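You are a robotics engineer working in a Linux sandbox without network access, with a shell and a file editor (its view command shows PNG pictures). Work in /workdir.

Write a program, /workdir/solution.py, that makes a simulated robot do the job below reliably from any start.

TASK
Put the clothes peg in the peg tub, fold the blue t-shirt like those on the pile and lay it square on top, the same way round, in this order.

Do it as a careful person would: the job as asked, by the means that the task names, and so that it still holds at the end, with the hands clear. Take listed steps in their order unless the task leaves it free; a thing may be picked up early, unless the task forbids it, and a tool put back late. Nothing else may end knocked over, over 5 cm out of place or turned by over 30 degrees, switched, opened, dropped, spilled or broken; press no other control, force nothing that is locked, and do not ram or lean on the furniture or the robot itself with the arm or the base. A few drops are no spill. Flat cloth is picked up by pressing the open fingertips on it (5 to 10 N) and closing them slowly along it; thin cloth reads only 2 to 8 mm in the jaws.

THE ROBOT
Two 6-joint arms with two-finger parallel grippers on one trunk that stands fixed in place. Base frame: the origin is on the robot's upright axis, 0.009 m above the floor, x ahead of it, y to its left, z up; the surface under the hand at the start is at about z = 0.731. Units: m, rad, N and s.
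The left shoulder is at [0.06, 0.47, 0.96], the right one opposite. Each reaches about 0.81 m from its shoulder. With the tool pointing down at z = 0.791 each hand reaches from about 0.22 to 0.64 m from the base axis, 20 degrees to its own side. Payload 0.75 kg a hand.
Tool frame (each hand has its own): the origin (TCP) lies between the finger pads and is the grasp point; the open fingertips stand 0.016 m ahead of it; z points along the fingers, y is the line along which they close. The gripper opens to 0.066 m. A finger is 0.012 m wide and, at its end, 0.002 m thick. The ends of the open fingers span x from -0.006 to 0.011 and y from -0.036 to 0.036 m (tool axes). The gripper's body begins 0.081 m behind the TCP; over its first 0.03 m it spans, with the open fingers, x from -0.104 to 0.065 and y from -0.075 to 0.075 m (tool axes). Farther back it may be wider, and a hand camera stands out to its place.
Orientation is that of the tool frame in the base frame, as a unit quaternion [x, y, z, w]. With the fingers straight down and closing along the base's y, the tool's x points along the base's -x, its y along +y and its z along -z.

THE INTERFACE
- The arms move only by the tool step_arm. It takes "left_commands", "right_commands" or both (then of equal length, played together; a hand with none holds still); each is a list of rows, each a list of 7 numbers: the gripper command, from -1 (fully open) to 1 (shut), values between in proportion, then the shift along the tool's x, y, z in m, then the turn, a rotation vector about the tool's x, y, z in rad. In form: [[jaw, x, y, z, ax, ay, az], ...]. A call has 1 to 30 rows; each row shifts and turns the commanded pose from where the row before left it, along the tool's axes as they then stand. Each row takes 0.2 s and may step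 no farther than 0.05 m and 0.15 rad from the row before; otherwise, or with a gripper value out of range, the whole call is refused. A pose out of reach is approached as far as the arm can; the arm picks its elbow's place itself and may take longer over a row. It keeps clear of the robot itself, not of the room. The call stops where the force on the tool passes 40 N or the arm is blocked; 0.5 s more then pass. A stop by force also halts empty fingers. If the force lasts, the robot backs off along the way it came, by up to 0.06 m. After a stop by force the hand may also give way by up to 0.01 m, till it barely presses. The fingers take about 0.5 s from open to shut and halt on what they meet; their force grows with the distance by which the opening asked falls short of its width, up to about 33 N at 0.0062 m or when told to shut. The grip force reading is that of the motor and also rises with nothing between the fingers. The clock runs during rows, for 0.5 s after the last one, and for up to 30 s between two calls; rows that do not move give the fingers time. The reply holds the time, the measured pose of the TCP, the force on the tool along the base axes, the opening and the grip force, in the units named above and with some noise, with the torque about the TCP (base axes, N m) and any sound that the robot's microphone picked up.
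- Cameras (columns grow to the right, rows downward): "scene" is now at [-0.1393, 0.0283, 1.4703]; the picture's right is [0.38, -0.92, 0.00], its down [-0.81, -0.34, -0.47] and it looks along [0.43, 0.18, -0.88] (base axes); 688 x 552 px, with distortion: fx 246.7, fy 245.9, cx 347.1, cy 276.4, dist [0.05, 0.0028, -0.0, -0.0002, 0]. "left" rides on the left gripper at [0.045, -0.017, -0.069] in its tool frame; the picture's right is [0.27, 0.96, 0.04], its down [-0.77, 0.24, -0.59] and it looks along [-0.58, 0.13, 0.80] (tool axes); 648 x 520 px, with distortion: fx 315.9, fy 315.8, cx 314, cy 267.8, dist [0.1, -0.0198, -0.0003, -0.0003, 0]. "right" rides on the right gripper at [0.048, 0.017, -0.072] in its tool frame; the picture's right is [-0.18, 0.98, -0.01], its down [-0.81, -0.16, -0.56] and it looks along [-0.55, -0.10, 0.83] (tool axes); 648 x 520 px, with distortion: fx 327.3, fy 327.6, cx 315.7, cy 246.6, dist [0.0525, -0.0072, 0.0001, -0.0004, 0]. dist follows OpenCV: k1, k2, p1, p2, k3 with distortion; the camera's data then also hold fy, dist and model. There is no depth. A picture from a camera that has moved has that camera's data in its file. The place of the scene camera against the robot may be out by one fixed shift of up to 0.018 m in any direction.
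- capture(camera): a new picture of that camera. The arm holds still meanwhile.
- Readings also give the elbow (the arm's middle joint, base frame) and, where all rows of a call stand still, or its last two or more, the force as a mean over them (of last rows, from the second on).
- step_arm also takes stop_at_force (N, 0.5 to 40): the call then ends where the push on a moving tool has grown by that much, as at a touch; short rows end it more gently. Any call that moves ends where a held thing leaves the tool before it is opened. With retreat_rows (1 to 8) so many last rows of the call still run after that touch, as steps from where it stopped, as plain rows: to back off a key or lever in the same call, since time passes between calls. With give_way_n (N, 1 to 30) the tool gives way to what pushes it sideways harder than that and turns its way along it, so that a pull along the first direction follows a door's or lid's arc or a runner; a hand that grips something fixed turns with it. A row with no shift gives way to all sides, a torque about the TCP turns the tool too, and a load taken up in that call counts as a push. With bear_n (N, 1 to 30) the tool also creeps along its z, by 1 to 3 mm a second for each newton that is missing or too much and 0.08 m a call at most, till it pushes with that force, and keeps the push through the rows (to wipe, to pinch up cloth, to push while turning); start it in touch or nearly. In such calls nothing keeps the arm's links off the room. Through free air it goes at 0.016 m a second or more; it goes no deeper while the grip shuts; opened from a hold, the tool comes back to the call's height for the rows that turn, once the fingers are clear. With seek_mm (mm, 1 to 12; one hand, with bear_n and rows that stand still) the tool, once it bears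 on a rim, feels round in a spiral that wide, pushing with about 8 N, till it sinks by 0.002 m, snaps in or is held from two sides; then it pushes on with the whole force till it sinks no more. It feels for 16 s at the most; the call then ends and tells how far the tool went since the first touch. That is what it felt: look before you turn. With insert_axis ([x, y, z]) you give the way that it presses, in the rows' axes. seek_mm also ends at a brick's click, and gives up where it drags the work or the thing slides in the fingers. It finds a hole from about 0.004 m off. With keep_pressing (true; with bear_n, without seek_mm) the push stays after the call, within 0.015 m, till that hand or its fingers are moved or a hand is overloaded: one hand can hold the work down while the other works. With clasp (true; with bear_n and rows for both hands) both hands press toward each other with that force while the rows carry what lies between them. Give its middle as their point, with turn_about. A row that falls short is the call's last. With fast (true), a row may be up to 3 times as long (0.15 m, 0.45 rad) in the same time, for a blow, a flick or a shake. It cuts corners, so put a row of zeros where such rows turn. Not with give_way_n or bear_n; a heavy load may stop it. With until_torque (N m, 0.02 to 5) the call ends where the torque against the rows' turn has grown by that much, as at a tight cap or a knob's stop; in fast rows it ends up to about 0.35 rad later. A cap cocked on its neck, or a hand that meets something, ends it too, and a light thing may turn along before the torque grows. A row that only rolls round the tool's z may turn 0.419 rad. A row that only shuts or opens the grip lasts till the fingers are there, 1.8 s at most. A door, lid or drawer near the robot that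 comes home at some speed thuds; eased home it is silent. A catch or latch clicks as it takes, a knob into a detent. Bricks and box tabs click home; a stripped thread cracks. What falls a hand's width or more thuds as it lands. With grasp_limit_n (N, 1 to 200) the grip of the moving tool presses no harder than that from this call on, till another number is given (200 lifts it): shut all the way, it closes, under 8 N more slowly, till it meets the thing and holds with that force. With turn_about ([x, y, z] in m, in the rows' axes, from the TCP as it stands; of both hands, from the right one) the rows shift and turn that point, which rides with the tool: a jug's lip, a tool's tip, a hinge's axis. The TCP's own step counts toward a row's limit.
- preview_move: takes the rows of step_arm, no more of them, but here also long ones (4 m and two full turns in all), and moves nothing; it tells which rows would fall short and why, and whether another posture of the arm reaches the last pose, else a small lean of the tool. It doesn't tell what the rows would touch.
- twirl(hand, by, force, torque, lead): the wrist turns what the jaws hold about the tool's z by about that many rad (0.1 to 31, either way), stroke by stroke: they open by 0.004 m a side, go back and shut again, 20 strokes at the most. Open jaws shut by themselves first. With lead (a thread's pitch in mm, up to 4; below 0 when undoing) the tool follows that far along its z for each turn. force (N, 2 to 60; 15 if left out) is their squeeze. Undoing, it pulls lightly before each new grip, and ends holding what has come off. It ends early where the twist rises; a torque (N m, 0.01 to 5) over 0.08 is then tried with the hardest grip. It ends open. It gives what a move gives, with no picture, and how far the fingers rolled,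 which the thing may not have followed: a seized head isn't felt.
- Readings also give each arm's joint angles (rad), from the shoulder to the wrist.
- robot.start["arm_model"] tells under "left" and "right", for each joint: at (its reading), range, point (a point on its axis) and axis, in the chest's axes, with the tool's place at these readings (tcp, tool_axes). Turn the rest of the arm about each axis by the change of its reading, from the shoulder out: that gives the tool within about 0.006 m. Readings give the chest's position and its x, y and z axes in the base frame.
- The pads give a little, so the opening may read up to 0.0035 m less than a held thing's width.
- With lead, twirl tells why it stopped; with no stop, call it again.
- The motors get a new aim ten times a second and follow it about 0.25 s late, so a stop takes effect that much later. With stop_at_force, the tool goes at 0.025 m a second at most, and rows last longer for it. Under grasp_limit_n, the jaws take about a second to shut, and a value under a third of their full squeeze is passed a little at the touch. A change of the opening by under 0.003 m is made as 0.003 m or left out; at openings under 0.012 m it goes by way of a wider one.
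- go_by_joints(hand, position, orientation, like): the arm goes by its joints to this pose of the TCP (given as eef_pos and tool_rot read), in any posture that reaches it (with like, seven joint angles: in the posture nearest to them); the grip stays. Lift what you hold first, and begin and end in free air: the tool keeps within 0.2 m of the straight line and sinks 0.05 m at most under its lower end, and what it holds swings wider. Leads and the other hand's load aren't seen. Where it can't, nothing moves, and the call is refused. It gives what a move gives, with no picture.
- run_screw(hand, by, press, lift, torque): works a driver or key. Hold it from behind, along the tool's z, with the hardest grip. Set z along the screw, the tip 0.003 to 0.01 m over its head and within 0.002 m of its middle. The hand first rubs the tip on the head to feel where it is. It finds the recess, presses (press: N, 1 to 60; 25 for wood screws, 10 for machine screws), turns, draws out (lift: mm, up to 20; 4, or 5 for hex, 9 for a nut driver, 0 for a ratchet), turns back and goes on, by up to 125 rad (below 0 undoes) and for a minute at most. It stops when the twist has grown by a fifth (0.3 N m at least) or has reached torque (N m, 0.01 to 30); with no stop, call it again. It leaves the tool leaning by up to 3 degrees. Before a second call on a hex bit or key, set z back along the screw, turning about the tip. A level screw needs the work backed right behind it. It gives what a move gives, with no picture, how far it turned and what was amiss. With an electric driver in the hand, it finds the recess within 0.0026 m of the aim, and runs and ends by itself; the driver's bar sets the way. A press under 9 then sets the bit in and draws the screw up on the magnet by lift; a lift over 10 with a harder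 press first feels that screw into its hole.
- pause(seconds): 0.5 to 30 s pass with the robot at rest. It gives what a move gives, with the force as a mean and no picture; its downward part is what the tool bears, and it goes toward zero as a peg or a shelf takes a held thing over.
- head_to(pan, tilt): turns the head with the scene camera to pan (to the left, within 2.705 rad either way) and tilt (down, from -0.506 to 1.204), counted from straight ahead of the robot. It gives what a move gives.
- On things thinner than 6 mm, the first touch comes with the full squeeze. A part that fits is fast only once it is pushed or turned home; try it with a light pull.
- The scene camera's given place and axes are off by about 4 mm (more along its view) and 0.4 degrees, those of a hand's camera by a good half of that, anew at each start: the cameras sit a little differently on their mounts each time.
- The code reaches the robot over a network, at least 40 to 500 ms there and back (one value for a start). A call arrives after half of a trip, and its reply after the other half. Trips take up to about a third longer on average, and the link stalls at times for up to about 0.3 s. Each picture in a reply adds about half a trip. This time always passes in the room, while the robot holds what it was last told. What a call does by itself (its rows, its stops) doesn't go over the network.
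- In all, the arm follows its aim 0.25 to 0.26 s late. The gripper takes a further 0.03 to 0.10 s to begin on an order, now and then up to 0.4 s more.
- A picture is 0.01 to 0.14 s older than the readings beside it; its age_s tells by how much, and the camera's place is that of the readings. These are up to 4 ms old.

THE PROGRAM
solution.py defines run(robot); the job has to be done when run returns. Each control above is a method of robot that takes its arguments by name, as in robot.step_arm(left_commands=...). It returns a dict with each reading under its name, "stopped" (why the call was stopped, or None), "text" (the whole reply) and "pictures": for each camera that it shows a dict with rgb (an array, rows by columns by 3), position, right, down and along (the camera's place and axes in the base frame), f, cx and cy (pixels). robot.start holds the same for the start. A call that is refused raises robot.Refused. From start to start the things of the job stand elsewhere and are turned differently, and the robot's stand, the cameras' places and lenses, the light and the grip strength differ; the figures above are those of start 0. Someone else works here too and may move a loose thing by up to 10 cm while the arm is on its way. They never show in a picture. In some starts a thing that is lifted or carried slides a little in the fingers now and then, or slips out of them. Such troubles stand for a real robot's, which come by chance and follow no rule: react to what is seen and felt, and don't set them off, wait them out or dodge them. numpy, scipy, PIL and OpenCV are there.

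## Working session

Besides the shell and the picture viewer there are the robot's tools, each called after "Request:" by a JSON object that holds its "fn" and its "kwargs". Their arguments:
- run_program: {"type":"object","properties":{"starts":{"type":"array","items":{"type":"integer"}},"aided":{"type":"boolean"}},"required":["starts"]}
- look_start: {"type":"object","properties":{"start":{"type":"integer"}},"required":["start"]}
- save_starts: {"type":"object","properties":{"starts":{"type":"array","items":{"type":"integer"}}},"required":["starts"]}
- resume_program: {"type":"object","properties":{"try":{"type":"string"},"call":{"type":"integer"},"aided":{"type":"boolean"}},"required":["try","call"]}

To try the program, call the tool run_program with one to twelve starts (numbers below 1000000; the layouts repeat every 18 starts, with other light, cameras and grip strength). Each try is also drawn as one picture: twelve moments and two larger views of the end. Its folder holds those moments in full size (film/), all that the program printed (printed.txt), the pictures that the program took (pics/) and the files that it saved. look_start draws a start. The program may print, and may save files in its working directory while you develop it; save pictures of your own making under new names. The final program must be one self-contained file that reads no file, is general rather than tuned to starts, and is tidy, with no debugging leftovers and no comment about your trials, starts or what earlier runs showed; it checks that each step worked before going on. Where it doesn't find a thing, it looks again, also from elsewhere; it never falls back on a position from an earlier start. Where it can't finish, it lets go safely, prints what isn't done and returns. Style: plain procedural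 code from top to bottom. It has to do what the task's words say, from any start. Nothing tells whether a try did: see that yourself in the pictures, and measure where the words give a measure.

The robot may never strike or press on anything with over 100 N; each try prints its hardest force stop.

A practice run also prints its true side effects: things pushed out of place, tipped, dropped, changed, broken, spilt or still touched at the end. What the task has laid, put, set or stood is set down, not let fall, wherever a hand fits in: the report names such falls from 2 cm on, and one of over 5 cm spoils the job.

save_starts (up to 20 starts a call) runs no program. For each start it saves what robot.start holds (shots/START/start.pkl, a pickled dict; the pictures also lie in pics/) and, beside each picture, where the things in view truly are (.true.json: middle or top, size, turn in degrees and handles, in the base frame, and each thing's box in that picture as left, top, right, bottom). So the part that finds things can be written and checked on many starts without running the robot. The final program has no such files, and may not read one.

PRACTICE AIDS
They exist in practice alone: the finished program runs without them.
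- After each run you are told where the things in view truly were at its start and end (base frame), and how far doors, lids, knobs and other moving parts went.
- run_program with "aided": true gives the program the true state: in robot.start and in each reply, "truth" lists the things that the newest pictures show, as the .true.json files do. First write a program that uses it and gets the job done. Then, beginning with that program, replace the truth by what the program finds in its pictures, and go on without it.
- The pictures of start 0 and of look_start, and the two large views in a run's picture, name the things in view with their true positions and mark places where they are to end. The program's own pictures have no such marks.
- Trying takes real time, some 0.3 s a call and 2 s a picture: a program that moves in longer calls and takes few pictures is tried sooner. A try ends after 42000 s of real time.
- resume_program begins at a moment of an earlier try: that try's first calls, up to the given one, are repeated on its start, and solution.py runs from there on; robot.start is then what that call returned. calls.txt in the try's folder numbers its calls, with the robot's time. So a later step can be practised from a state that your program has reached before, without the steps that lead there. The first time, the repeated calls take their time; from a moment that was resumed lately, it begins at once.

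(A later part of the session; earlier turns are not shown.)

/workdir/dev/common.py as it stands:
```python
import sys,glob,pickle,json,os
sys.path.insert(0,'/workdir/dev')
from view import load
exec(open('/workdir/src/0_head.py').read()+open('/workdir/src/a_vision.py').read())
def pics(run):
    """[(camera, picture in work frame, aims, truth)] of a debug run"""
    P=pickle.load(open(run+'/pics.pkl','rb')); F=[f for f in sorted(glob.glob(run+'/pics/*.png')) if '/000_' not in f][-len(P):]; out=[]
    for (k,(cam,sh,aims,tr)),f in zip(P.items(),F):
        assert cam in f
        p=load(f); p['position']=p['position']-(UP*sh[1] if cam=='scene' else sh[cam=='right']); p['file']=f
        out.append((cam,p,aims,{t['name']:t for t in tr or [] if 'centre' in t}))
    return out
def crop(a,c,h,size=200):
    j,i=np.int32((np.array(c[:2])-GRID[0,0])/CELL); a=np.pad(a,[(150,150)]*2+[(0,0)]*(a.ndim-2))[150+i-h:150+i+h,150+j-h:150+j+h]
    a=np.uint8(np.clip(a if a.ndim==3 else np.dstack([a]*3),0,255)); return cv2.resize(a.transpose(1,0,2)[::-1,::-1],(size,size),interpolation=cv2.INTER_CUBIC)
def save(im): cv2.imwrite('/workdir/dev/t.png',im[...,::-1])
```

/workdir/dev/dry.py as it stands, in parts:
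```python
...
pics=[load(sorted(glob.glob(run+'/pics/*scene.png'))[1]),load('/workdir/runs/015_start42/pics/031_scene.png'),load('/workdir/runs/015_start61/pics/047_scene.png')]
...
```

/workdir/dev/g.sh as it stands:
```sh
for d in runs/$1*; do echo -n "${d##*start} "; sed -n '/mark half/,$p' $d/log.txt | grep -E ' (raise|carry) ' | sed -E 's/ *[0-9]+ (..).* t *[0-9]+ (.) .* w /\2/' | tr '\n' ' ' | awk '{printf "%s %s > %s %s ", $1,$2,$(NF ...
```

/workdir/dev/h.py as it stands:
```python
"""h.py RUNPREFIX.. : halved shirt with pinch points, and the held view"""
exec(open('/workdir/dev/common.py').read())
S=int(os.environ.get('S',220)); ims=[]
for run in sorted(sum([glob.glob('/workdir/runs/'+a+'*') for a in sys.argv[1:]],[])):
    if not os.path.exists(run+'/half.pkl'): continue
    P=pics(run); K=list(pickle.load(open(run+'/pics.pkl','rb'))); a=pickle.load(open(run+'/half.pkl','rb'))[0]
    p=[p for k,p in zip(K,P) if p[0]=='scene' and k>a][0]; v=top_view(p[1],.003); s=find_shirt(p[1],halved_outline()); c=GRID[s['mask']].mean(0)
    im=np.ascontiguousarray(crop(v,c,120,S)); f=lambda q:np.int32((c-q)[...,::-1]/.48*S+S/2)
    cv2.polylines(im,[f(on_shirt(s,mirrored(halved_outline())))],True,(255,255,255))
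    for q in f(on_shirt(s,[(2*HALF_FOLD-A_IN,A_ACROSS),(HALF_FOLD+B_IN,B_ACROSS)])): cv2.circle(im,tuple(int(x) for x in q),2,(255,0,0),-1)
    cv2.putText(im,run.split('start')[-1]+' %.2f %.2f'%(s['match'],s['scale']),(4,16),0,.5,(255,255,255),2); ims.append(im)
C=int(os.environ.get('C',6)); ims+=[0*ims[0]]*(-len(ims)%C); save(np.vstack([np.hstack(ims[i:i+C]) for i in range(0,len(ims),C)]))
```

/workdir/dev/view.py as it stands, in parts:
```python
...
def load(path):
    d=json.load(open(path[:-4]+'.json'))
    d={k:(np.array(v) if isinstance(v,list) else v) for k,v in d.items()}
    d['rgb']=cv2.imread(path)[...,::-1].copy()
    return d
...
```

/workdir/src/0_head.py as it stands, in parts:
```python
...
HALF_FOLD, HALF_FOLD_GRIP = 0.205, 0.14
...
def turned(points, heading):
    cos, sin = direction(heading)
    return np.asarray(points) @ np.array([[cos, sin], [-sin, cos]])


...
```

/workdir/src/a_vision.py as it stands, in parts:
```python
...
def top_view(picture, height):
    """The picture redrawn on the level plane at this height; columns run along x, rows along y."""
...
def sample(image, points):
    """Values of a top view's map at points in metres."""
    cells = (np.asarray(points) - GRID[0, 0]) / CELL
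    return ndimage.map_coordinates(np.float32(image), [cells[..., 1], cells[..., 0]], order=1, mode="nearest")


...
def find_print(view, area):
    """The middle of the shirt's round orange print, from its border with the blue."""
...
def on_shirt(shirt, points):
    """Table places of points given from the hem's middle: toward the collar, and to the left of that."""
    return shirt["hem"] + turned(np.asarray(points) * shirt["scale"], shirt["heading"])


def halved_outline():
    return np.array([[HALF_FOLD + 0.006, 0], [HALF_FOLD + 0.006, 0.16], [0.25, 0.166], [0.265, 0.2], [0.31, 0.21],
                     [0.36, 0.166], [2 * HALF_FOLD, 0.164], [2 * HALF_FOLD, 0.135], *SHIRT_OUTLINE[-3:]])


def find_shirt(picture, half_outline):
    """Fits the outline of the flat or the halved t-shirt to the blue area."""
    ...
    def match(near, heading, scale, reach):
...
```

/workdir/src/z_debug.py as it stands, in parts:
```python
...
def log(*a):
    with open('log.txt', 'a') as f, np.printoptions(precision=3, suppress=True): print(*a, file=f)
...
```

View /workdir/dev/t.png

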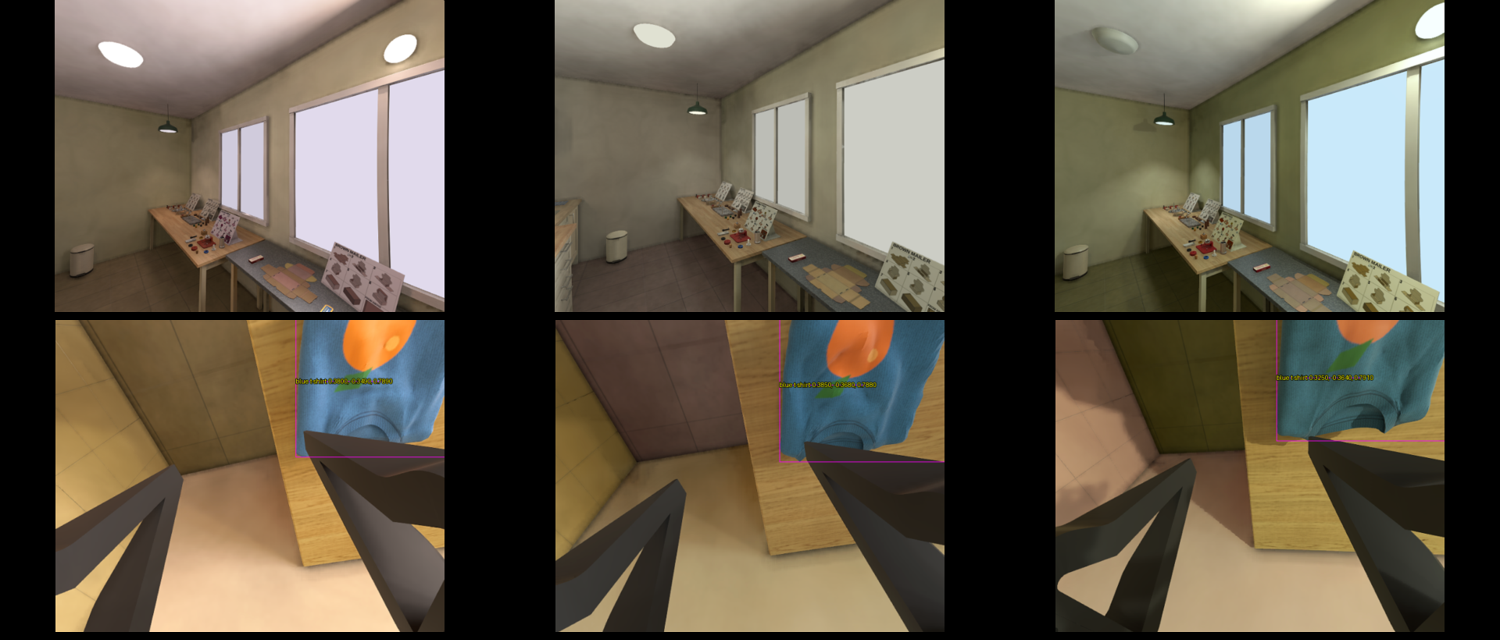

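```bash
cd /workdir; cat > /tmp/r.py <<'E'
import re,glob,pickle,numpy as np,sys
for run in sorted(sum([glob.glob('/workdir/runs/'+a+'*') for a in sys.argv[1:]],[])):
    L=open(run+'/log.txt').read()
    if 'mark laid' not in L: continue
    f=lambda t:np.array([[float(x) for x in re.findall(r'-?[\d.]+',l)] for l in re.findall('PILE seen(.*true.*)',t)])
    a,b=[f(t) for t in L.split('mark laid')]; _,_,(home,pile)=pickle.load(open(run+'/laid.pkl','rb'))
    if not len(b): continue
    e=lambda r:np.int32(r[:3]-r[3:6]); 
    print(run[-3:],'home',np.int32(a[0,3:6]),'err home',e(a[0]),'work',e(a[-1]),'end',e(b[-1]),'| shift',int(home['middle'][0]*1000-a[0,0]),'seen miss',np.int32(b[-1,:3]-[*home['middle']*1000,home['heading']]),'true miss',np.int32(b[-1,3:6]-a[0,3:6]),'white',np.int32(b[-1,6:]-a[0,6:]),len(b)-1)
E
python3 /tmp/r.py 028 029
```

```text
306 home [ 413 -313   11] err home [-15   5   0] work [-19 107  -5] end [-20   3   1] | shift 0 seen miss [ 8 12 -2] true miss [13 15 -3] white [1 1 4] 4
307 home [ 395 -312   13] err home [-3  2  1] work [-24 103  -4] end [-4 -1  3] | shift 0 seen miss [ 5 12  4] true miss [ 6 16  2] white [-2  4  0] 2
309 home [ 405 -332   18] err home [-5  0  0] work [-16  81  -4] end [-5 -1  2] | shift 0 seen miss [ 4 -6  0] true miss [ 4 -5 -2] white [ 4 -4  2] 3
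310 home [ 379 -334  -10] err home [-21  12   1] work [-20 116   0] end [-29   9   2] | shift 0 seen miss [14 12  5] true miss [22 16  4] white [ 0 14  8] 4
311 home [ 377 -360   -9] err home [ 5 -4  1] work [ 0 90  4] end [ 2 -9 -1] | shift 0 seen miss [ 18 -18   1] true miss [ 21 -13   3] white [2 3 1] 3
312 home [ 366 -365   -4] err home [-14   9   0] work [-4 96  1] end [-12   8  -1] | shift 2 seen miss [ 33 -16   0] true miss [ 33 -17   2] white [-1 11 -4] 3
313 home [ 490 -296   14] err home [-6 -4  0] work [-40 108   5] end [-6 -7  2] | shift 0 seen miss [20 -4 -2] true miss [20 -1 -3] white [ 1 -3  2] 3
316 home [ 450 -346    1] err home [-24   0   1] work [-38  74   5] end [-27   0   0] | shift 0 seen miss [21  7  0] true miss [25  7  1] white [4 0 1] 5
317 home [ 383 -418   16] err home [ 3 -4  1] work [  0 101  -5] end [ 1 -7  2] | shift 0 seen miss [13  0 -2] true miss [15  3 -3] white [ 3 -2  1] 3
321 home [ 344 -365   -1] err home [-14   9   1] work [-2 87 -5] end [-17  11  -1] | shift 0 seen miss [ 4  0 -1] true miss [ 7 -2  1] white [2 1 2] 3
322 home [ 451 -335    5] err home [-17   5   0] work [-24  79   7] end [-17   6   1] | shift 0 seen miss [27  7 -3] true miss [28  7 -4] white [-1 -4  2] 6
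323 home [ 441 -367    6] err home [-15   5   0] work [-26  84   1] end [-17   4  -1] | shift 0 seen miss [14  5 -3] true miss [17  7 -2] white [1 0 1] 5
324 home [ 413 -313   11] err home [-11  -3   0] work [-17  98  -5] end [-15  -4   1] | shift 0 seen miss [ 14 -12  -5] true miss [ 18 -11  -6] white [1 6 6] 3
325 home [ 395 -312   13] err home [-13   2   1] work [-27  85  -5] end [-16   1   2] | shift 0 seen miss [-3  9  1] true miss [ 0 11  0] white [1 0 3] 2
326 home [ 370 -349   -7] err home [-14   3   1] work [-8 80  0] end [-16   3   1] | shift 0 seen miss [15  4 -2] true miss [17  4 -2] white [ 2 -2  3] 3
328 home [ 379 -334  -10] err home [-13   2   1] work [-13  84   2] end [-22   7   3] | shift 0 seen miss [31 -2  6] true miss [40 -7  4] white [-3 11  7] 4
329 home [ 377 -360   -8] err home [-7  4  0] work [-4 96  2] end [-9  2  2] | shift 0 seen miss [21 -2  1] true miss [23  0 -1] white [ 1 -1  2] 3
330 home [ 366 -365   -4] err home [-16  -3   0] work [-8 93  2] end [-14  -2   0] | shift 0 seen miss [33 -4  2] true miss [31 -5  2] white [-2 10 -5] 3
332 home [ 329 -361    4] err home [-15 -11  -1] work [-9 62 -6] end [-14 -12   0] | shift 0 seen miss [2 9 0] true miss [ 2 11 -1] white [1 0 4] 3
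333 home [ 429 -324   -2] err home [-19   4   1] work [-24  71   6] end [-20   1   1] | shift 0 seen miss [  9 -11  -4] true miss [11 -8 -4] white [0 6 3] 5
334 home [ 450 -346    1] err home [-6 -6  1] work [-29  87   8] end [-10  -7   2] | shift 0 seen miss [21  0 -2] true miss [26  2 -3] white [ 1 -5  3] 7
338 home [ 315 -410  -16] err home [-1 -4  2] work [ 11 101   8] end [-3 -8  2] | shift 24 seen miss [ 31 -11   2] true miss [57 -7  2] white [-2 -2  0] 3
339 home [ 344 -365   -1] err home [-10   3   0] work [ 3 84 -6] end [-14   4  -2] | shift -2 seen miss [ 5  4 -2] true miss [7 4 0] white [ 1 -2  2] 3
```

```bash
cd /workdir; grep -h "PILE\|push\|^shirt" runs/029_start330/log.txt runs/029_start338/log.txt runs/029_start334/log.txt| cut -c1-170; cat dev/p.py
```

```text
shirt [0.661 0.001] 176.26 0.99 0.95 spot {'middle': array([ 0.371, -0.094]), 'heading': np.float64(-4.841959173594538), 'leeway': (-0.015, 0.1)} edge [0.4   0.038] shift
PILE seen [350, -368] -4 true [366, -365] -4.0 white [-2, 3] -3.0
102 push   t137 r [353, -373, 12] e [4, 0, 4] ln17 Fz 1.6 mx0.01 w 66.0 turn -0
PILE seen [364, -280] -5 true [381, -276] -7.0 white [-4, -3] 0.0
108 push   t154 r [371, -281, 11] e [4, 0, 3] ln17 Fz 0.7 mx-0.01 w 66.0 turn 1
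PILE seen [376, -188] -5 true [394, -183] -6.0 white [-4, -2] 0.0
114 push   t171 r [382, -189, 10] e [1, 0, 2] ln17 Fz 0.1 mx-0.00 w 66.0 turn 2
PILE seen [386, -90] -4 true [394, -183] -6.0 white [-4, -2] 0.0
PILE seen [386, -90] -4 true [404, -90] -5.0 white [-3, -1] 0.0
148 push   t228 l [394, -84, 13] e [5, 4, 5] ln20 Fz 2.3 mx-0.09 w 65.5 turn -1
PILE seen [387, -173] 0 true [403, -171] 1.0 white [-5, 16] -8.0
154 push   t245 r [401, -186, 8] e [1, -1, 0] ln17 Fz -1.6 mx0.01 w 65.5 turn -6
PILE seen [389, -295] 2 true [403, -293] 2.0 white [-4, 17] -8.0
160 push   t260 r [408, -265, 9] e [0, 2, 1] ln17 Fz -0.4 mx0.04 w 65.5 turn -6
PILE seen [383, -372] -2 true [397, -370] -2.0 white [-4, 13] -8.0
shirt [ 0.662 -0.067] 174.65 1.0 0.69 spot {'middle': array([ 0.371, -0.092]), 'heading': np.float64(-6.827857764238079), 'leeway': (-0.015, 0.1)} edge [0.4   0.043] shif
PILE seen [314, -414] -14 true [315, -410] -16.0 white [-2, -1] -2.0
 91 push   t143 r [327, -403, 9] e [4, -1, 1] ln17 Fz 0.6 mx-0.01 w 66.0 turn 3
PILE seen [342, -328] -15 true [343, -325] -15.0 white [-5, -7] 0.0
 97 push   t162 r [370, -284, 10] e [8, 10, 2] ln17 Fz 1.9 mx0.04 w 66.0 turn 6
PILE seen [372, -202] -10 true [373, -199] -11.0 white [-5, -3] 0.0
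103 push   t180 r [392, -184, 10] e [3, -1, 2] ln17 Fz 1.7 mx0.06 w 66.0 turn 6
PILE seen [384, -98] -3 true [373, -199] -11.0 white [-5, -3] 0.0
PILE seen [384, -98] -3 true [385, -95] -4.0 white [-1, 0] -1.0
135 push   t241 l [401, -95, 17] e [8, 3, 9] ln22 Fz 4.0 mx0.20 w 65.6 turn -3
PILE seen [389, -195] -2 true [390, -189] -4.0 white [-2, 6] -1.0
141 push   t259 r [407, -216, 8] e [1, -3, 0] ln17 Fz 0.8 mx-0.04 w 66.0 turn -8
PILE seen [383, -322] -5 true [385, -315] -8.0 white [-3, 3] -2.0
147 push   t277 r [406, -321, 9] e [3, -3, 1] ln17 Fz -0.9 mx0.04 w 66.0 turn -7
PILE seen [369, -425] -12 true [372, -417] -14.0 white [-4, -3] -2.0
shirt [0.668 0.059] 178.72 1.0 0.78 spot {'middle': array([ 0.396, -0.073]), 'heading': np.float64(14.863554718661552), 'leeway': (-0.015, 0.1)} edge [0.4   0.077] shifts
PILE seen [444, -352] 2 true [450, -346] 1.0 white [-2, 4] -3.0
 89 push   t148 r [460, -354, 9] e [3, -1, 1] ln17 Fz 1.1 mx-0.00 w 65.3 turn 5
PILE seen [444, -256] 5 true [450, -250] 4.0 white [0, 3] 0.0
 95 push   t167 r [473, -256, 15] e [11, -2, 7] ln17 Fz 1.5 mx0.07 w 65.3 turn 7
PILE seen [436, -162] 11 true [443, -157] 10.0 white [0, 1] 0.0
101 push   t185 r [458, -158, 12] e [5, -2, 4] ln17 Fz 1.2 mx0.07 w 65.7 turn 7
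PILE seen [414, -70] 18 true [443, -157] 10.0 white [0, 1] 0.0
PILE seen [414, -70] 18 true [421, -63] 17.0 white [-1, -2] 0.0
140 push   t251 l [433, -62, 10] e [3, 3, 2] ln19 Fz -0.1 mx0.01 w 65.3 turn -7
PILE seen [439, -167] 9 true [447, -159] 8.0 white [0, 5] 0.0
146 push   t264 l [439, -85, 6] e [1, 2, -2] ln25 Fz 6.9 mx0.23 w 65.3 turn -1
PILE seen [443, -190] 8 true [452, -183] 7.0 white [0, 5] 0.0
152 push   t278 l [450, -103, 10] e [7, 2, 2] ln31 Fz 8.4 mx-0.30 w 65.3 turn -1
PILE seen [451, -207] 9 true [459, -201] 7.0 white [0, 6] 1.0
158 push   t292 l [452, -90, 8] e [5, 15, 0] ln32 Fz 1.4 mx-0.00 w 65.3 turn 0
PILE seen [451, -207] 9 true [459, -201] 7.0 white [0, 6] 1.0
164 push   t306 l [449, -106, 10] e [-3, 15, 2] ln39 Fz 2.1 mx-0.03 w 65.3 turn -1
PILE seen [452, -215] 10 true [460, -208] 8.0 white [1, 5] 1.0
170 push   t322 r [464, -185, 8] e [-1, 2, 0] ln17 Fz -2.3 mx0.04 w 66.0 turn -5
PILE seen [462, -282] 4 true [471, -275] 3.0 white [1, 3] 0.0
176 push   t338 r [475, -254, 8] e [-1, 4, 0] ln17 Fz -1.2 mx0.08 w 66.0 turn -5
PILE seen [466, -351] 0 true [476, -344] -2.0 white [-1, -1] 0.0
import sys,glob,re
for run in sorted(sum([glob.glob('/workdir/runs/'+a+'*') for a in sys.argv[1:]],[])):
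    out=[];last=None;pu=None
    for l in open(run+'/log.txt'):
        m=re.match(r'PILE seen \[(-?\d+), (-?\d+)\] (-?\d+)(.*white \[.*, (-?\d+)\])?',l)
        if m:
            h=int(m[3])
            if pu: out.append('%s h%s F%.0f t%+d b%+d>(%s,%s,%d) w%s'%(pu[1],pu[2],float(pu[3]),int(pu[4]),h-last-int(pu[4]),m[1],m[2],h,m[5] or ''))
            last=h;pu=None
        m=re.search(r'push +t *\d+ (.) \[.*, (-?\d+)\] e .*Fz (\S+).*turn (-?\d+)',l)
        if m: pu=m
    print(run.split('start')[-1],' | '.join(out))
```

```bash
cd /workdir; cat > /tmp/q.py <<'E'
import sys,glob,re,numpy as np,collections
D=collections.defaultdict(list)
for run in sorted(sum([glob.glob('/workdir/runs/'+a+'*') for a in sys.argv[1:]],[])):
    last=None;pu=None;seen=set()
    for l in open(run+'/log.txt'):
        m=re.match(r'PILE seen \[(-?\d+), (-?\d+)\] (-?\d+)',l)
        if m:
            p=np.array([int(x) for x in m.groups()])
            if pu:
                h=np.radians((p[2]+last[2])/2); d=p[:2]-last[:2]; al=d@[np.cos(h),np.sin(h)]; ac=d@[-np.sin(h),np.cos(h)]
                k=(pu[1],'L' if ac>0 else 'R'); 
                if abs(ac)>50: D[k+(k in seen,)].append((al,ac,int(pu[4]),p[2]-last[2]-int(pu[4]),int(pu[2])))
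                seen.add(k)
            last=p;pu=None
        m=re.search(r'push +t *\d+ (.) \[.*, (-?\d+)\] e .*Fz (\S+).*turn (-?\d+)',l)
        if m: pu=m
for k,v in sorted(D.items()): print(k,len(v),'along,across,turn,bias,h',np.mean(v,0).round(1),np.std(v,0).round(1))
E
python3 /tmp/q.py 028 029
```

```text
('l', 'R', False) 23 along,across,turn,bias,h [  3.2 -92.7  -0.7   1.4  10.8] [ 2.5 13.1  3.9  2.2  2.3]
('r', 'L', False) 23 along,across,turn,bias,h [  5.3 102.2  -0.6   1.9   9.4] [ 2.6 17.8  4.2  3.5  1.3]
('r', 'L', True) 40 along,across,turn,bias,h [ 2.8 92.3 -0.1 -0.1  9.4] [ 1.7 12.2  4.6  1.   1.4]
('r', 'R', False) 22 along,across,turn,bias,h [  1.2 -94.2  -2.6   1.4  10.5] [ 1.9 20.7  4.2  2.6  3.4]
('r', 'R', True) 17 along,across,turn,bias,h [  1.2 -82.4  -1.9   0.6  10.8] [ 2.8 13.4  4.3  1.8  2.7]
```

```bash
cd /workdir; python3 - <<'E'
import pickle
P=pickle.load(open('runs/029_start326/pics.pkl','rb'))
k=list(P)[-2]
for t in P[k][3]:
    if 'shirt' in t['name'] or 'pile' in t['name']: print(t)
E
cat dev/b.py; cat dev/dry.py; cat /tmp/e.py
```

```text
{'name': 'blue t-shirt', 'centre': [0.38, -0.349, 0.789], 'corners': [[0.481, -0.462, 0.786], [0.492, -0.269, 0.797], [0.297, -0.252, 0.782], [0.265, -0.411, 0.801]], 'top_z': 0.82, 'own_corners': [[0.479, -0.324, 0.778], [0.457, -0.365, 0.785], [0.424, -0.312, 0.777], [0.383, -0.378, 0.786]], 'lies_open': 0.29, 'neck': [0.496, -0.364, 0.778]}
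{'name': 'folded yellow t-shirt', 'centre': [0.387, -0.345, 0.766], 'size': [0.189, 0.229, 0.021], 'yaw': -99.0, 'tilt': 0, 'foot_top_z': [0.756, 0.776]}
{'name': 'folded white t-shirt', 'centre': [0.387, -0.35, 0.745], 'size': [0.189, 0.229, 0.021], 'yaw': -99.0, 'tilt': 0, 'foot_top_z': [0.732, 0.757]}
"""b.py [final] | [exp.py [RUNDIR MARK]] : src/* -> solution.py"""
import sys,glob,re,pickle
a=sys.argv[1:]; s=''.join(open(f).read() for f in sorted(glob.glob('/workdir/src/[0a-y]_*.py')))
if a==['final']:
    s=''.join(l for l in s.splitlines(True) if '#DBG' not in l)
else:
    st=open(f'{a[1]}/{a[2]}.pkl','rb').read() if len(a)>2 else None
    if st: print('resume at call',pickle.loads(st)[0])
    s+=open('/workdir/src/z_debug.py').read()+'\nVARIANTS={}\nSTATE=%r\n'%st+(open(a[0]).read() if a else '')
open('/workdir/solution.py','w').write(s); compile(s,'solution.py','exec')
"""dry run of solution.py against a kinematic stub: dry.py RUNDIR (uses that run's first standard scene picture for every camera; strip picture after the side fold)"""
import sys,os,glob,pickle,json,numpy as np,importlib.util
from scipy.spatial.transform import Rotation as Rot
sys.path.insert(0,'/workdir/dev'); from view import load
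run=sys.argv[1].rstrip('/'); s=int(run.split('start')[-1]); d=pickle.load(open(f'/workdir/shots/{s%18}/start.pkl','rb'))
pics=[load(sorted(glob.glob(run+'/pics/*scene.png'))[1]),load('/workdir/runs/015_start42/pics/031_scene.png'),load('/workdir/runs/015_start61/pics/047_scene.png')]
class R:
    start=d; k=0
    class Refused(Exception): pass
    def __init__(s): s.r=dict(d); s.r['text']='time_s'
    def step_arm(s,**k):
        s.r=dict(s.r); assert len({len(k[h]) for h in k if 'commands' in h})==1
        json.dumps(k)
        for h,a in zip(('left','right'),m.DBG['arms']):
            rows=k.get(h+'_commands')
            if not rows: continue
            assert len(rows)<=30
            for w in rows: assert np.linalg.norm(w[1:4])<=.05 and np.linalg.norm(w[4:])<=.15 and abs(w[0])<=1
            aim=m.into_reach(a,a['last']); Q=m.rotation_of(aim); p=aim[:3]+a['shift']-Q.apply([0,0,.016])
            if h=='left' and aim[3]<-170: s.k=1
            if h=='left' and aim[1]<-.05 and -120<aim[3]<-60 and aim[2]<.1 and s.k==1: s.k=2
            s.r.update({h+'_eef_pos':p.tolist(),h+'_tool_rot':Q.as_quat().tolist(),h+'_ft_force':[0,0,14 if a['push'] and aim[2]<.004 else 0],h+'_gripper_width':max(.007,(1-w[0])*.033)})
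        s.r['time_s']+=.2*len(next(iter(k.values())))+.5
        return s.r
    def capture(s,camera): return {'pictures':{camera:pics[s.k]}}
    def head_to(s,**k): return s.r
    def pause(s,**k): return s.r
os.makedirs(f'/tmp/dry_start{s}',exist_ok=True); os.chdir(f'/tmp/dry_start{s}'); open('log.txt','w')
sp=importlib.util.spec_from_file_location('sol','/workdir/solution.py'); m=importlib.util.module_from_spec(sp); sp.loader.exec_module(m)
cf=m.command_for
def spy(a,aim):
    a['last']=aim; roll=m.heading_of(m.from_shoulder(a,aim))-aim[3]
    if abs(roll)>172: m.log('    ! roll',a['side'],aim)
    return cf(a,aim)
m.command_for=spy
m.run(R()); print(''.join(l[:170] for l in open('log.txt') if len(sys.argv)>2 or not l[:4].strip().isdigit()))
def put_peg_in_tub(arms):
    t=look_into_tub(arms, seek(arms,'t',find_tub)); print(t); hand_over_peg(arms[1], top_view(look(arms), CLOTH)); print(arms[1]['aim']); park(arms); lower_into_tub(arms,*t[:2]); park(arms)
```

```bash
cd /workdir; grep -H "FAILED\|CRASH" runs/02*/log.txt | cut -c6-120; grep -l "left the tool\|left the" runs/02*/log.txt | wc -l; grep -h "left the" runs/02*/log.txt | cut -c1-150 | head; grep -c "looking again" runs/02[6-9]*/log.txt | grep -v ":0"; cat runs/029_start338/printed.txt; grep -h "^halved" runs/02[789]*/log.txt | awk '{print $(NF-3)}' | sort | tr '\n' ' '; echo; grep -h "^shirt" runs/02[789]*/log.txt | sed 's/ spot.*//' | awk '{print $NF}' | sort | tr '\n' ' '; python3 dev/h.py 029
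```

```text
021_start186/log.txt:FAILED the peg tub was not found
021_start188/log.txt:FAILED the peg tub was not found
021_start189/log.txt:FAILED an arm could not go its way
021_start190/log.txt:FAILED an arm could not go its way
021_start192/log.txt:FAILED the peg tub was not found
022_start199/log.txt:FAILED an arm could not go its way
022_start206/log.txt:FAILED an arm could not go its way
024_start245/log.txt:FAILED an arm could not go its way
024_start248/log.txt:FAILED an arm could not go its way
027_start294/log.txt:FAILED the peg could not be put in the tub
027_start305/log.txt:FAILED the peg could not be put in the tub
029_start341/log.txt:FAILED the peg tub was not found
0
runs/029_start341/log.txt:2
0.51 0.54 0.59 0.59 0.59 0.59 0.6 0.6 0.61 0.62 0.62 0.62 0.63 0.63 0.63 0.64 0.64 0.64 0.65 0.66 0.66 0.67 0.67 0.67 0.68 0.68 0.68 0.68 0.68 0.69 0.7 0.73 0.76 
0.52 0.61 0.61 0.62 0.65 0.66 0.66 0.68 0.68 0.69 0.7 0.72 0.73 0.74 0.74 0.76 0.76 0.77 0.77 0.78 0.78 0.8 0.8 0.8 0.82 0.83 0.84 0.84 0.84 0.86 0.88 0.91 0.95 
```

View /workdir/dev/t.png

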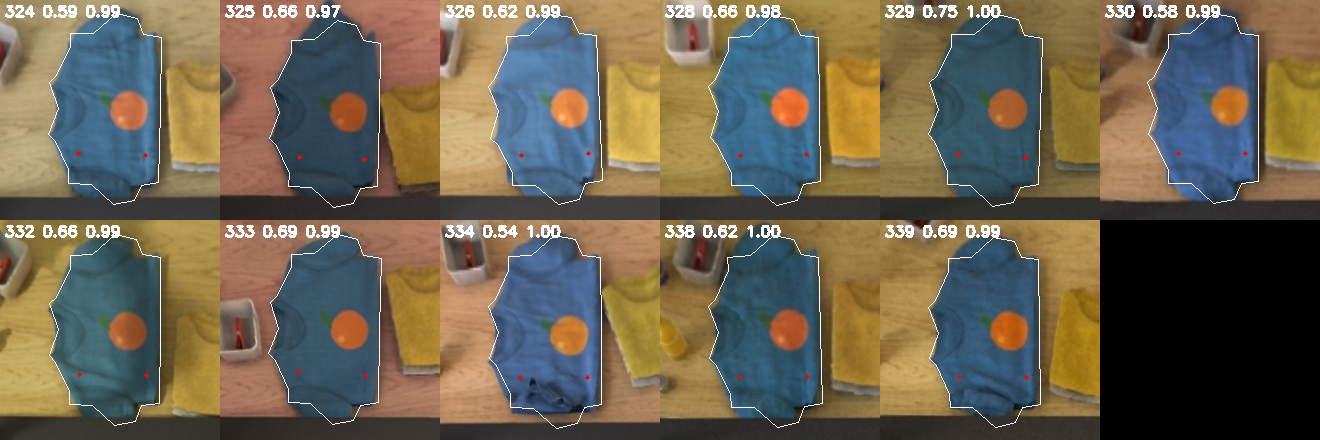

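```bash
cd /workdir; cat > /tmp/be.py <<'E'
exec(open('/workdir/dev/common.py').read())
for run in sorted(sum([glob.glob('/workdir/runs/'+a+'*') for a in sys.argv[1:]],[])):
    if not os.path.exists(run+'/laid.pkl'): continue
    P=pics(run); K=list(pickle.load(open(run+'/pics.pkl','rb'))); b,_,(home,pile)=pickle.load(open(run+'/half.pkl','rb'))
    p=[p for k,p in zip(K,P) if p[0]=='scene' and k>b][1]; s=find_shirt(p[1],halved_outline())
    L=open(run+'/log.txt').read(); m=re.search(r"'B_IN': (np.float64\()?([\d.]+)",L); bi=float(m[2]) if m else np.nan
    al=np.linspace(.17,.26,91); e=[al[np.argmax(sample(s['outside'],on_shirt(s,np.c_[al,0*al+c]))<0)]-HALF_FOLD for c in(.1,0,-.1)]
    t=p[3]['blue t-shirt']; sh=pickle.load(open(run+'/pics.pkl','rb'))[[k for k in K if k>b][0]][1]
    pr=find_print(top_view(p[1],.008),s['mask']); pr=turned(pr-s['hem'],-s['heading']) if pr is not None else np.zeros(2)
    print(run[-3:],'B_IN',round(bi*1e3),'edge',np.int32(np.array(e)*1e3),'eff',round((bi-e[0])*1e3) if m else 0,'print',np.int32(pr*1e3),'hd %.0f sc %.2f'%(s['heading'],s['scale']),'top',t['top_z'],round((t['top_z']-sh[1][2])*1e3))
E
python3 /tmp/be.py 028 029; python3 dev/m.py 027 028 | cut -c1-150
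```

```text
306 B_IN 52 edge [5 7 3] eff 47 print [271   3] hd 90 sc 0.98 top 0.759 24
307 B_IN 36 edge [ 5 22  3] eff 31 print [0 0] hd 88 sc 0.96 top 0.767 26
309 B_IN 36 edge [7 5 9] eff 29 print [281  11] hd 89 sc 1.01 top 0.762 27
310 B_IN 52 edge [7 9 9] eff 45 print [255  -2] hd 89 sc 0.96 top 0.766 21
311 B_IN 36 edge [11  5  7] eff 25 print [285   9] hd 90 sc 1.01 top 0.766 30
312 B_IN 52 edge [9 4 7] eff 43 print [270   3] hd 91 sc 0.97 top 0.767 32
313 B_IN 52 edge [9 4 5] eff 43 print [266   4] hd 91 sc 0.98 top 0.768 31
316 B_IN 52 edge [ 9  4 14] eff 43 print [273   5] hd 90 sc 1.00 top 0.774 33
317 B_IN 36 edge [5 6 7] eff 31 print [266   3] hd 89 sc 0.97 top 0.78 32
321 B_IN 36 edge [7 6 6] eff 29 print [272   7] hd 92 sc 0.99 top 0.771 37
322 B_IN 36 edge [6 6 8] eff 30 print [270   7] hd 89 sc 0.99 top 0.756 25
323 B_IN 52 edge [8 4 9] eff 44 print [265   6] hd 91 sc 0.98 top 0.783 34
324 B_IN 50 edge [6 6 9] eff 44 print [274   9] hd 89 sc 1.00 top 0.761 26
325 B_IN 50 edge [8 3 9] eff 42 print [268   3] hd 89 sc 0.97 top 0.764 23
326 B_IN 36 edge [11  5  6] eff 25 print [273   4] hd 92 sc 0.99 top 0.764 28
328 B_IN 50 edge [7 5 7] eff 43 print [270   1] hd 91 sc 0.98 top 0.766 21
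329 B_IN 36 edge [7 3 6] eff 29 print [277   2] hd 88 sc 1.00 top 0.762 26
330 B_IN 36 edge [7 7 7] eff 29 print [266  -2] hd 90 sc 0.98 top 0.758 23
332 B_IN 36 edge [7 4 5] eff 29 print [276   8] hd 90 sc 0.99 top 0.761 22
333 B_IN 50 edge [6 5 8] eff 44 print [270   6] hd 89 sc 0.99 top 0.758 20
334 B_IN 50 edge [9 4 5] eff 41 print [278  14] hd 91 sc 1.00 top 0.79 49
338 B_IN 50 edge [7 5 7] eff 43 print [277   2] hd 91 sc 1.00 top 0.774 31
339 B_IN 36 edge [7 7 6] eff 29 print [271   3] hd 90 sc 0.99 top 0.762 28
288 R [-91 -95 -90] L [93 98 99] N [-101 -102 -112] F [120 116 108] pr [-28 -11] fill 91 top 46 neck [112, 16] ++-+++--
289 R [-95 -94 -89] L [102 101  89] N [ -93  -98 -106] F [130 124 113] pr [-10 -22] fill 89 top 38 neck [114, 3] -++-+++-
290 R [ -83  -94 -103] L [107 106  99] N [-111 -112 -111] F [101  88  97] pr [-41   2] fill 87 top 54 neck [97, -1] +-++-+++
292 R [-92 -94 -96] L [98 92 86] N [-108 -110 -104] F [104  98 106] pr [-34 -18] fill 92 top 41 neck [111, -21] -+-++-++
293 R [-65 -80 -93] L [92 88 85] N [-105 -104 -107] F [123 110 109] pr [-15 -25] fill 81 top 43 neck [120, 8] --+-++-+
/workdir/runs/027_start294 no lay
296 R [-88 -80 -82] L [104 110 100] N [-90 -96 -96] F [116 106 116] pr [-25  -2] fill 90 top 48 neck [123, 4] +---+-++
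297 R [ -87  -96 -102] L [91 85 75] N [-127 -111 -100] F [105 102 103] pr [-23 -18] fill 89 top 49 neck [111, -24] ++---+-+
300 R [-93 -91 -87] L [81 90 87] N [-139 -129 -115] F [104  91  96] pr [-40 -11] fill 88 top 48 neck [95, 1] +++---+-
301 R [ -77  -94 -103] L [85 90 93] N [-120 -117 -112] F [100  91  98] pr [-36  -3] fill 84 top 45 neck [102, -3] -+++---+
302 R [-111 -105  -94] L [78 86 89] N [-102 -107 -105] F [116 100  98] pr [-31 -24] fill 91 top 47 neck [112, -4] +-+++---
/workdir/runs/027_start305 no lay
306 R [-82 -90 -98] L [100 100  98] N [-106 -118 -108] F [102 106 108] pr [-17   1] fill 90 top 51 neck [101, 5] --+---+++
307 R [-86 -91 -99] L [115 111  95] N [-115 -113 -111] F [94 98 97] pr [-41   2] fill 91 top 62 neck [100, 80] +--+---++
309 R [-86 -92 -95] L [ 83  95 103] N [-100 -106 -107] F [115 107 110] pr [-28  -7] fill 91 top 41 neck [115, 10] -+--+---+
310 R [-83 -78 -81] L [91 96 87] N [-101 -104 -103] F [75 72 79] pr [-44  -9] fill 88 top 59 neck [79, -19] +-+--+---
311 R [-122 -114 -109] L [84 91 88] N [-107 -114 -107] F [122 108 126] pr [-35 -16] fill 87 top 48 neck [114, -7] ++-+--+--
312 R [-93 -98 -93] L [86 94 93] N [ -99 -107 -106] F [109 103  98] pr [-33 -12] fill 93 top 49 neck [112, 10] +++-+--+-
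313 R [-92 -97 -97] L [86 91 91] N [-121 -111 -116] F [105  91 104] pr [-44 -17] fill 90 top 49 neck [96, -6] -+++-+--+
316 R [ -86 -100 -100] L [103 100  87] N [-109 -110 -105] F [119 123 126] pr [-35 -16] fill 90 top 56 neck [110, 5] --+++-+--
317 R [-99 -92 -99] L [91 92 85] N [-105 -110 -119] F [107  96 107] pr [-36  -9] fill 86 top 47 neck [101, -3] ---+++-+-
321 R [-88 -91 -83] L [ 99 102  94] N [ -88 -103 -105] F [141 137 122] pr [6 2] fill 87 top 51 neck [115, 11] +---+++-+
322 R [-68 -88 -98] L [ 96 103  98] N [-118 -113 -107] F [102  92 104] pr [-42  -2] fill 86 top 43 neck [101, 1] -+---+++-
323 R [-92 -97 -98] L [97 99 84] N [-109 -113 -107] F [106  95 125] pr [-44 -13] fill 86 top 58 neck [101, 2] +++++++++
mean [ -89  -93  -95   94   96   91 -108 -109 -108  110  102  107  -31  -10
   88   49] 
sd   [12  8  7  9  7  6 12  7  5 13 14 11 12  8  3  6]
```

View /workdir/dev/t.png

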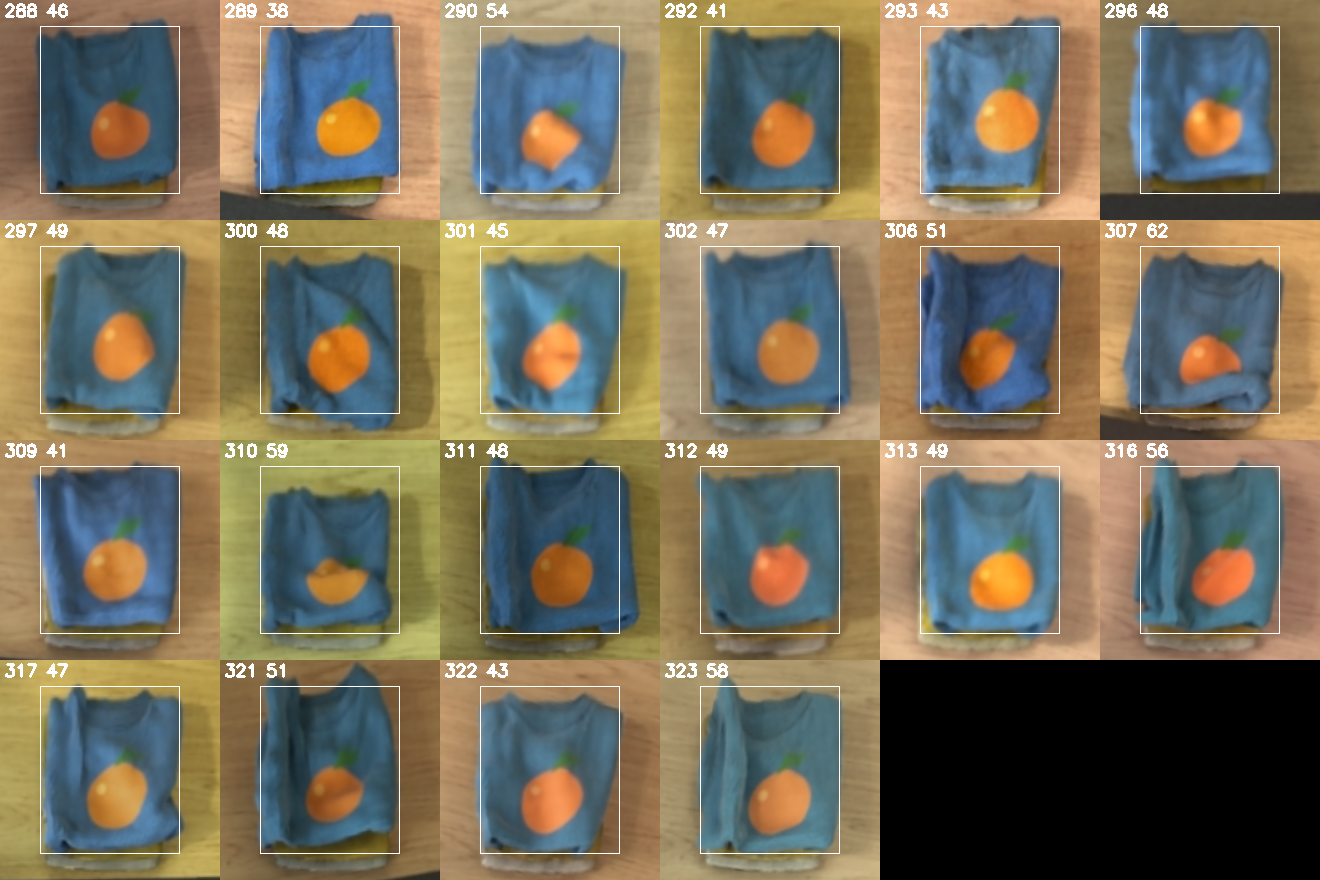

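```bash
cd /workdir; sed -n '/^halved/,/^TRUE held/p' runs/029_start339/log.txt | cut -c1-130 | head -12; cat runs/02[5-9]*/log.txt | grep "^    !" | sed 's/[0-9.]\+/N/g' | cut -c1-130 | sort | uniq -c | sort -rn | head; bash dev/g.sh 028 | cut -c1-30 | tr '\n' ';';  bash dev/g.sh 027 | cut -c1-30 | tr '\n' ';'; python3 - <<'E'
import json,glob,numpy as np
T=[]
for s in range(18):
    for t in json.load(open(glob.glob(f'/workdir/shots/{s}/**/*scene.true.json',recursive=True)[0])):
        if isinstance(t,dict) and t['name']=='peg tub': T.append(t['centre'][:2])
print(np.round(T,2).tolist())
E
```

```text
halved [0.405 0.234] 90.13 0.99 0.68 [0.4, 0.24, 0.735]
113 press  t185 l [303, 191, 3] e [-5, 4, 1] ln5 Fz 13.3 mx-0.09 w 59.8 3/-0.0 12/0.2
116 press  t188 r [306, 43, 7] e [0, 1, -1] ln22 Fz 9.3 mx-0.17 w 60.0 14/0.9 13/0.6 9/0.4
117 close  t194 l [305, 190, 3] e [-2, 3, 1] ln5 Fz 11.9 mx-0.09 w 7.3
117 close  t194 r [307, 44, 7] e [1, 2, -1] ln22 Fz 6.3 mx0.00 w 6.1
118 raise  t195 l [304, 190, 23] e [-4, 2, -1] ln5 Fz -0.6 mx0.03 w 7.0
118 raise  t195 r [309, 47, 31] e [2, 5, 1] ln22 Fz -1.1 mx0.03 w 4.8
119 carry  t198 l [408, 143, 412] e [0, 3, 2] ln10 Fz -0.4 mx-0.05 w 7.0
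119 carry  t198 r [346, 9, 412] e [-1, 0, 2] ln30 Fz -1.9 mx-0.04 w 4.6
120 carry  t202 l [426, -42, 411] e [-2, 0, 5] ln42 Fz -1.6 mx-0.03 w 7.0
120 carry  t202 r [275, -19, 413] e [2, -1, -3] ln30 Fz 0.1 mx0.03 w 4.6
lag 6 4
    106     ! drawn in left [  N  -N   N -N      N      N   ]
     64     ! drawn in left [  N  -N    N -N     N  -N]
     27     ! N left hand short: row N (row N: the arm would meet the robot's body; short by N m and N rad)
     23     ! drawn in left [  N  -N   N -N     N  -N]
     21     ! drawn in left [  N  -N    N -N      N      N   ]
     13     ! N right hand short: row N (row N: the arm would meet the robot's body; short by N m and N rad)
     12     ! drawn in left [ N -N  N -N     N     N   ]
     12     ! drawn in left [  N  -N   N -N     N      N   ]
     12     ! N stopped in row N (right hand): the force on the tool changed by as much as was asked; the commanded pose now lies on the r
      9     ! drawn in left [  N   -N   N -N      N      N   ]
306 l6.7 r6.1 > l6.6 r5.9 ;307 l6.1 r5.4 > l5.1 r5.4 ;309 l6.4 r7.6 > l6.2 r7.4 ;310 l6.5 r6.2 > l6.2 r5.1 ;311 l6.6 r6.3 > l6.6 r5.9 ;312 l6.4 r6.4 > l6.2 r6.4 ;313 l7.6 r6.4 > l7.3 r6.2 ;316 l6.8 r7.2 > l6.5 r6.8 ;317 l6.7 r7.4 > l6.3 r6.8 ;321 l7.6 r6.8 > l7.2 r6.5 ;322 l6.5 r7.2 > l6.1 r6.8 ;323 l6.8 r7.3 > l6.4 r7.0 ;288 l6.3 r6.7 > l5.9 r6.7 ;289 l6.6 r6.6 > l6.4 r6.4 ;290 l6.5 r6.8 > l6.1 r6.6 ;292 l6.6 r6.6 > l6.4 r6.4 ;293 l6.9 r7.2 > l6.6 r6.9 ;294 ;296 l6.7 r6.7 > l6.3 r6.7 ;297 l6.5 r6.7 > l6.2 r6.5 ;300 l6.5 r6.5 > l6.1 r6.1 ;301 l7.1 r7.1 > l6.8 r7.1 ;302 l6.4 r6.4 > l6.2 r6.2 ;305 ;[]
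```

```bash
cd /workdir; for s in 324 325 326 328 329 330 332 333 334 338 339; do echo -n "$s "; sed -n '/^halved/,/^TRUE held/p' runs/029_start$s/log.txt | grep "carry.* l " | sed 's/.* e \(\[.*\]\) ln\([0-9]*\).*/\1\2/' | tr -d ' ' | tr '\n' ' '; sed -n '/^halved/,/^TRUE held/p' runs/029_start$s/log.txt | grep -c "drawn in"; done;  for s in 324 326 329 333 338; do echo -n "$s r "; sed -n '/^halved/,/^TRUE held/p' runs/029_start$s/log.txt | grep "carry.* r " | sed 's/.* e \(\[.*\]\) ln\([0-9]*\).*/\1\2/' | tr -d ' ' | tr '\n' ' '; echo; done; grep -H "^    !" runs/029*/log.txt | grep -v "drawn in" | cut -c6-170; grep "drawn in" runs/029*/log.txt | cut -c6-110 | awk 'NR%3==1' | head -12; grep -h "^tub" runs/02[789]*/log.txt | cut -c1-22 | tr '\n' ' '
```

```text
324 [0,-2,1]10 [-5,-4,2]36 [-7,-7,1]32 [-8,-9,5]44 [-13,-10,4]66 [-11,-11,0]40 [-9,-8,-2]22 [-9,-6,-3]12 0
325 [1,2,-2]13 [-7,-1,0]32 [-7,0,2]28 [-7,-4,5]39 [-13,-4,2]60 [-8,-6,1]34 [-5,-6,0]15 [-5,-6,-1]4 0
326 [0,0,-4]13 [-4,-1,-6]40 [-2,-2,-2]36 [-5,-4,1]47 [-10,-5,1]71 [-8,-7,0]44 [-7,-8,-1]25 [-6,-4,-3]16 0
328 [2,0,2]12 [-4,-5,0]38 [-2,-4,6]34 [-7,-3,-6]44 [-6,-5,5]62 [-5,-8,0]38 [-1,-9,10]20 [-3,-7,3]12 0
329 [-1,-2,-4]10 [-4,-4,0]38 [-3,-5,4]34 [-7,-5,0]46 [-15,-10,0]70 [-5,-5,-6]42 [-3,-8,5]22 [-1,-6,3]13 0
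330 [-1,-1,-4]13 [-8,-2,1]41 [-6,-3,0]36 [-12,-7,-1]47 [-23,-14,3]70 [-4,-5,-2]42 [-2,-3,2]24 [-2,-6,5]15 0
332 [3,0,0]13 [-3,-2,-2]38 [-4,-2,0]34 [-11,-3,-4]44 [-15,-8,2]63 [-12,-8,-6]39 [-10,-9,1]22 [-8,-12,4]13 0
333 [-1,-3,3]8 [-9,-6,-2]39 [-9,-6,-3]34 [-11,-11,1]47 [-16,-12,3]74 [-11,-12,-4]42 [-7,-8,2]23 [-7,-9,3]13 0
334 [3,-3,-2]9 [-2,-5,-3]36 [-7,-8,-2]31 [-12,-9,-1]43 [-13,-11,3]65 [-12,-13,-2]38 [-9,-12,3]19 [-9,-12,1]8 0
338 [0,-4,5]12 [-5,-4,1]43 [-5,-4,5]38 [-11,-4,2]49 [-13,-8,4]70 [-5,-5,1]44 [-2,-5,5]26 [-3,-7,7]16 0
339 [0,3,2]10 [-2,0,5]42 [-6,-3,3]38 [-10,-2,7]48 [-14,-6,1]68 [-13,-8,-1]44 [-10,-6,3]27 [-9,-6,5]19 0
324 r [1,1,-5]35 [2,-2,0]30 [2,0,-3]28 [3,-1,-3]28 [2,-2,-2]28 [5,-1,0]28 [7,-1,1]28 [8,0,1]28 
326 r [4,-1,-4]30 [5,1,-2]30 [5,0,-5]28 [6,1,-4]28 [5,0,-4]28 [7,1,-4]28 [9,-2,-2]28 [10,2,-2]28 
329 r [0,-3,1]31 [2,-5,2]28 [2,-3,-2]28 [4,-3,0]28 [2,-3,0]28 [3,0,-1]28 [2,-1,-2]28 [4,1,2]28 
333 r [1,-1,-2]40 [5,0,-4]31 [4,-3,-5]28 [3,-2,-4]28 [1,-3,-5]28 [3,-3,-2]28 [3,-2,-1]28 [5,-2,1]28 
338 r [-1,3,0]32 [5,-2,0]30 [3,-1,-2]28 [2,1,0]28 [1,-1,-1]28 [3,-3,0]28 [2,0,0]28 [3,0,2]28 
029_start334/log.txt:    ! 158 stopped in row 1 (left hand): the force on the tool changed by as much as was asked; the commanded pose now lies on the row's line, as
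029_start334/log.txt:    ! 164 stopped in row 3 (left hand): the force on the tool changed by as much as was asked; the commanded pose now lies on the row's line, as
029_start341/log.txt:    ! looking again for peg tub
029_start341/log.txt:    ! looking again for peg tub
029_start334/log.txt:    ! drawn in right [0.258 0.302 0.29  0.    0.    0.   ]
tub [  0.514   0.368   tub [ 0.444  0.37   0. tub [  0.534   0.37    tub [0.556 0.292 0.155 tub [ 0.638  0.25   0. tub [  0.524   0.346   tub [0.392 0.346 0.155 tub [ 0.468  0.368  0. tub [0.454 0.368 0.155 tub [  0.538   0.268   tub [  0.516   0.366   tub [ 0.46   0.378  0. tub [ 0.562  0.38   0. tub [0.554 0.292 0.154 tub [ 0.68   0.264  0. tub [  0.582   0.286   tub [ 0.494  0.346  0. tub [ 0.554  0.332  0. tub [  0.524   0.296   tub [  0.644   0.268   tub [ 0.524  0.372  0. tub [  0.524   0.352   tub [  0.514   0.362   tub [ 0.454  0.368  0. tub [  0.528   0.358   tub [0.548 0.298 0.154 tub [ 0.65   0.26   0. tub [  0.572   0.27    tub [  0.53    0.344   tub [0.392 0.354 0.154 tub [ 0.568  0.338  0. tub [  0.56    0.276   tub [  0.648   0.262   
```

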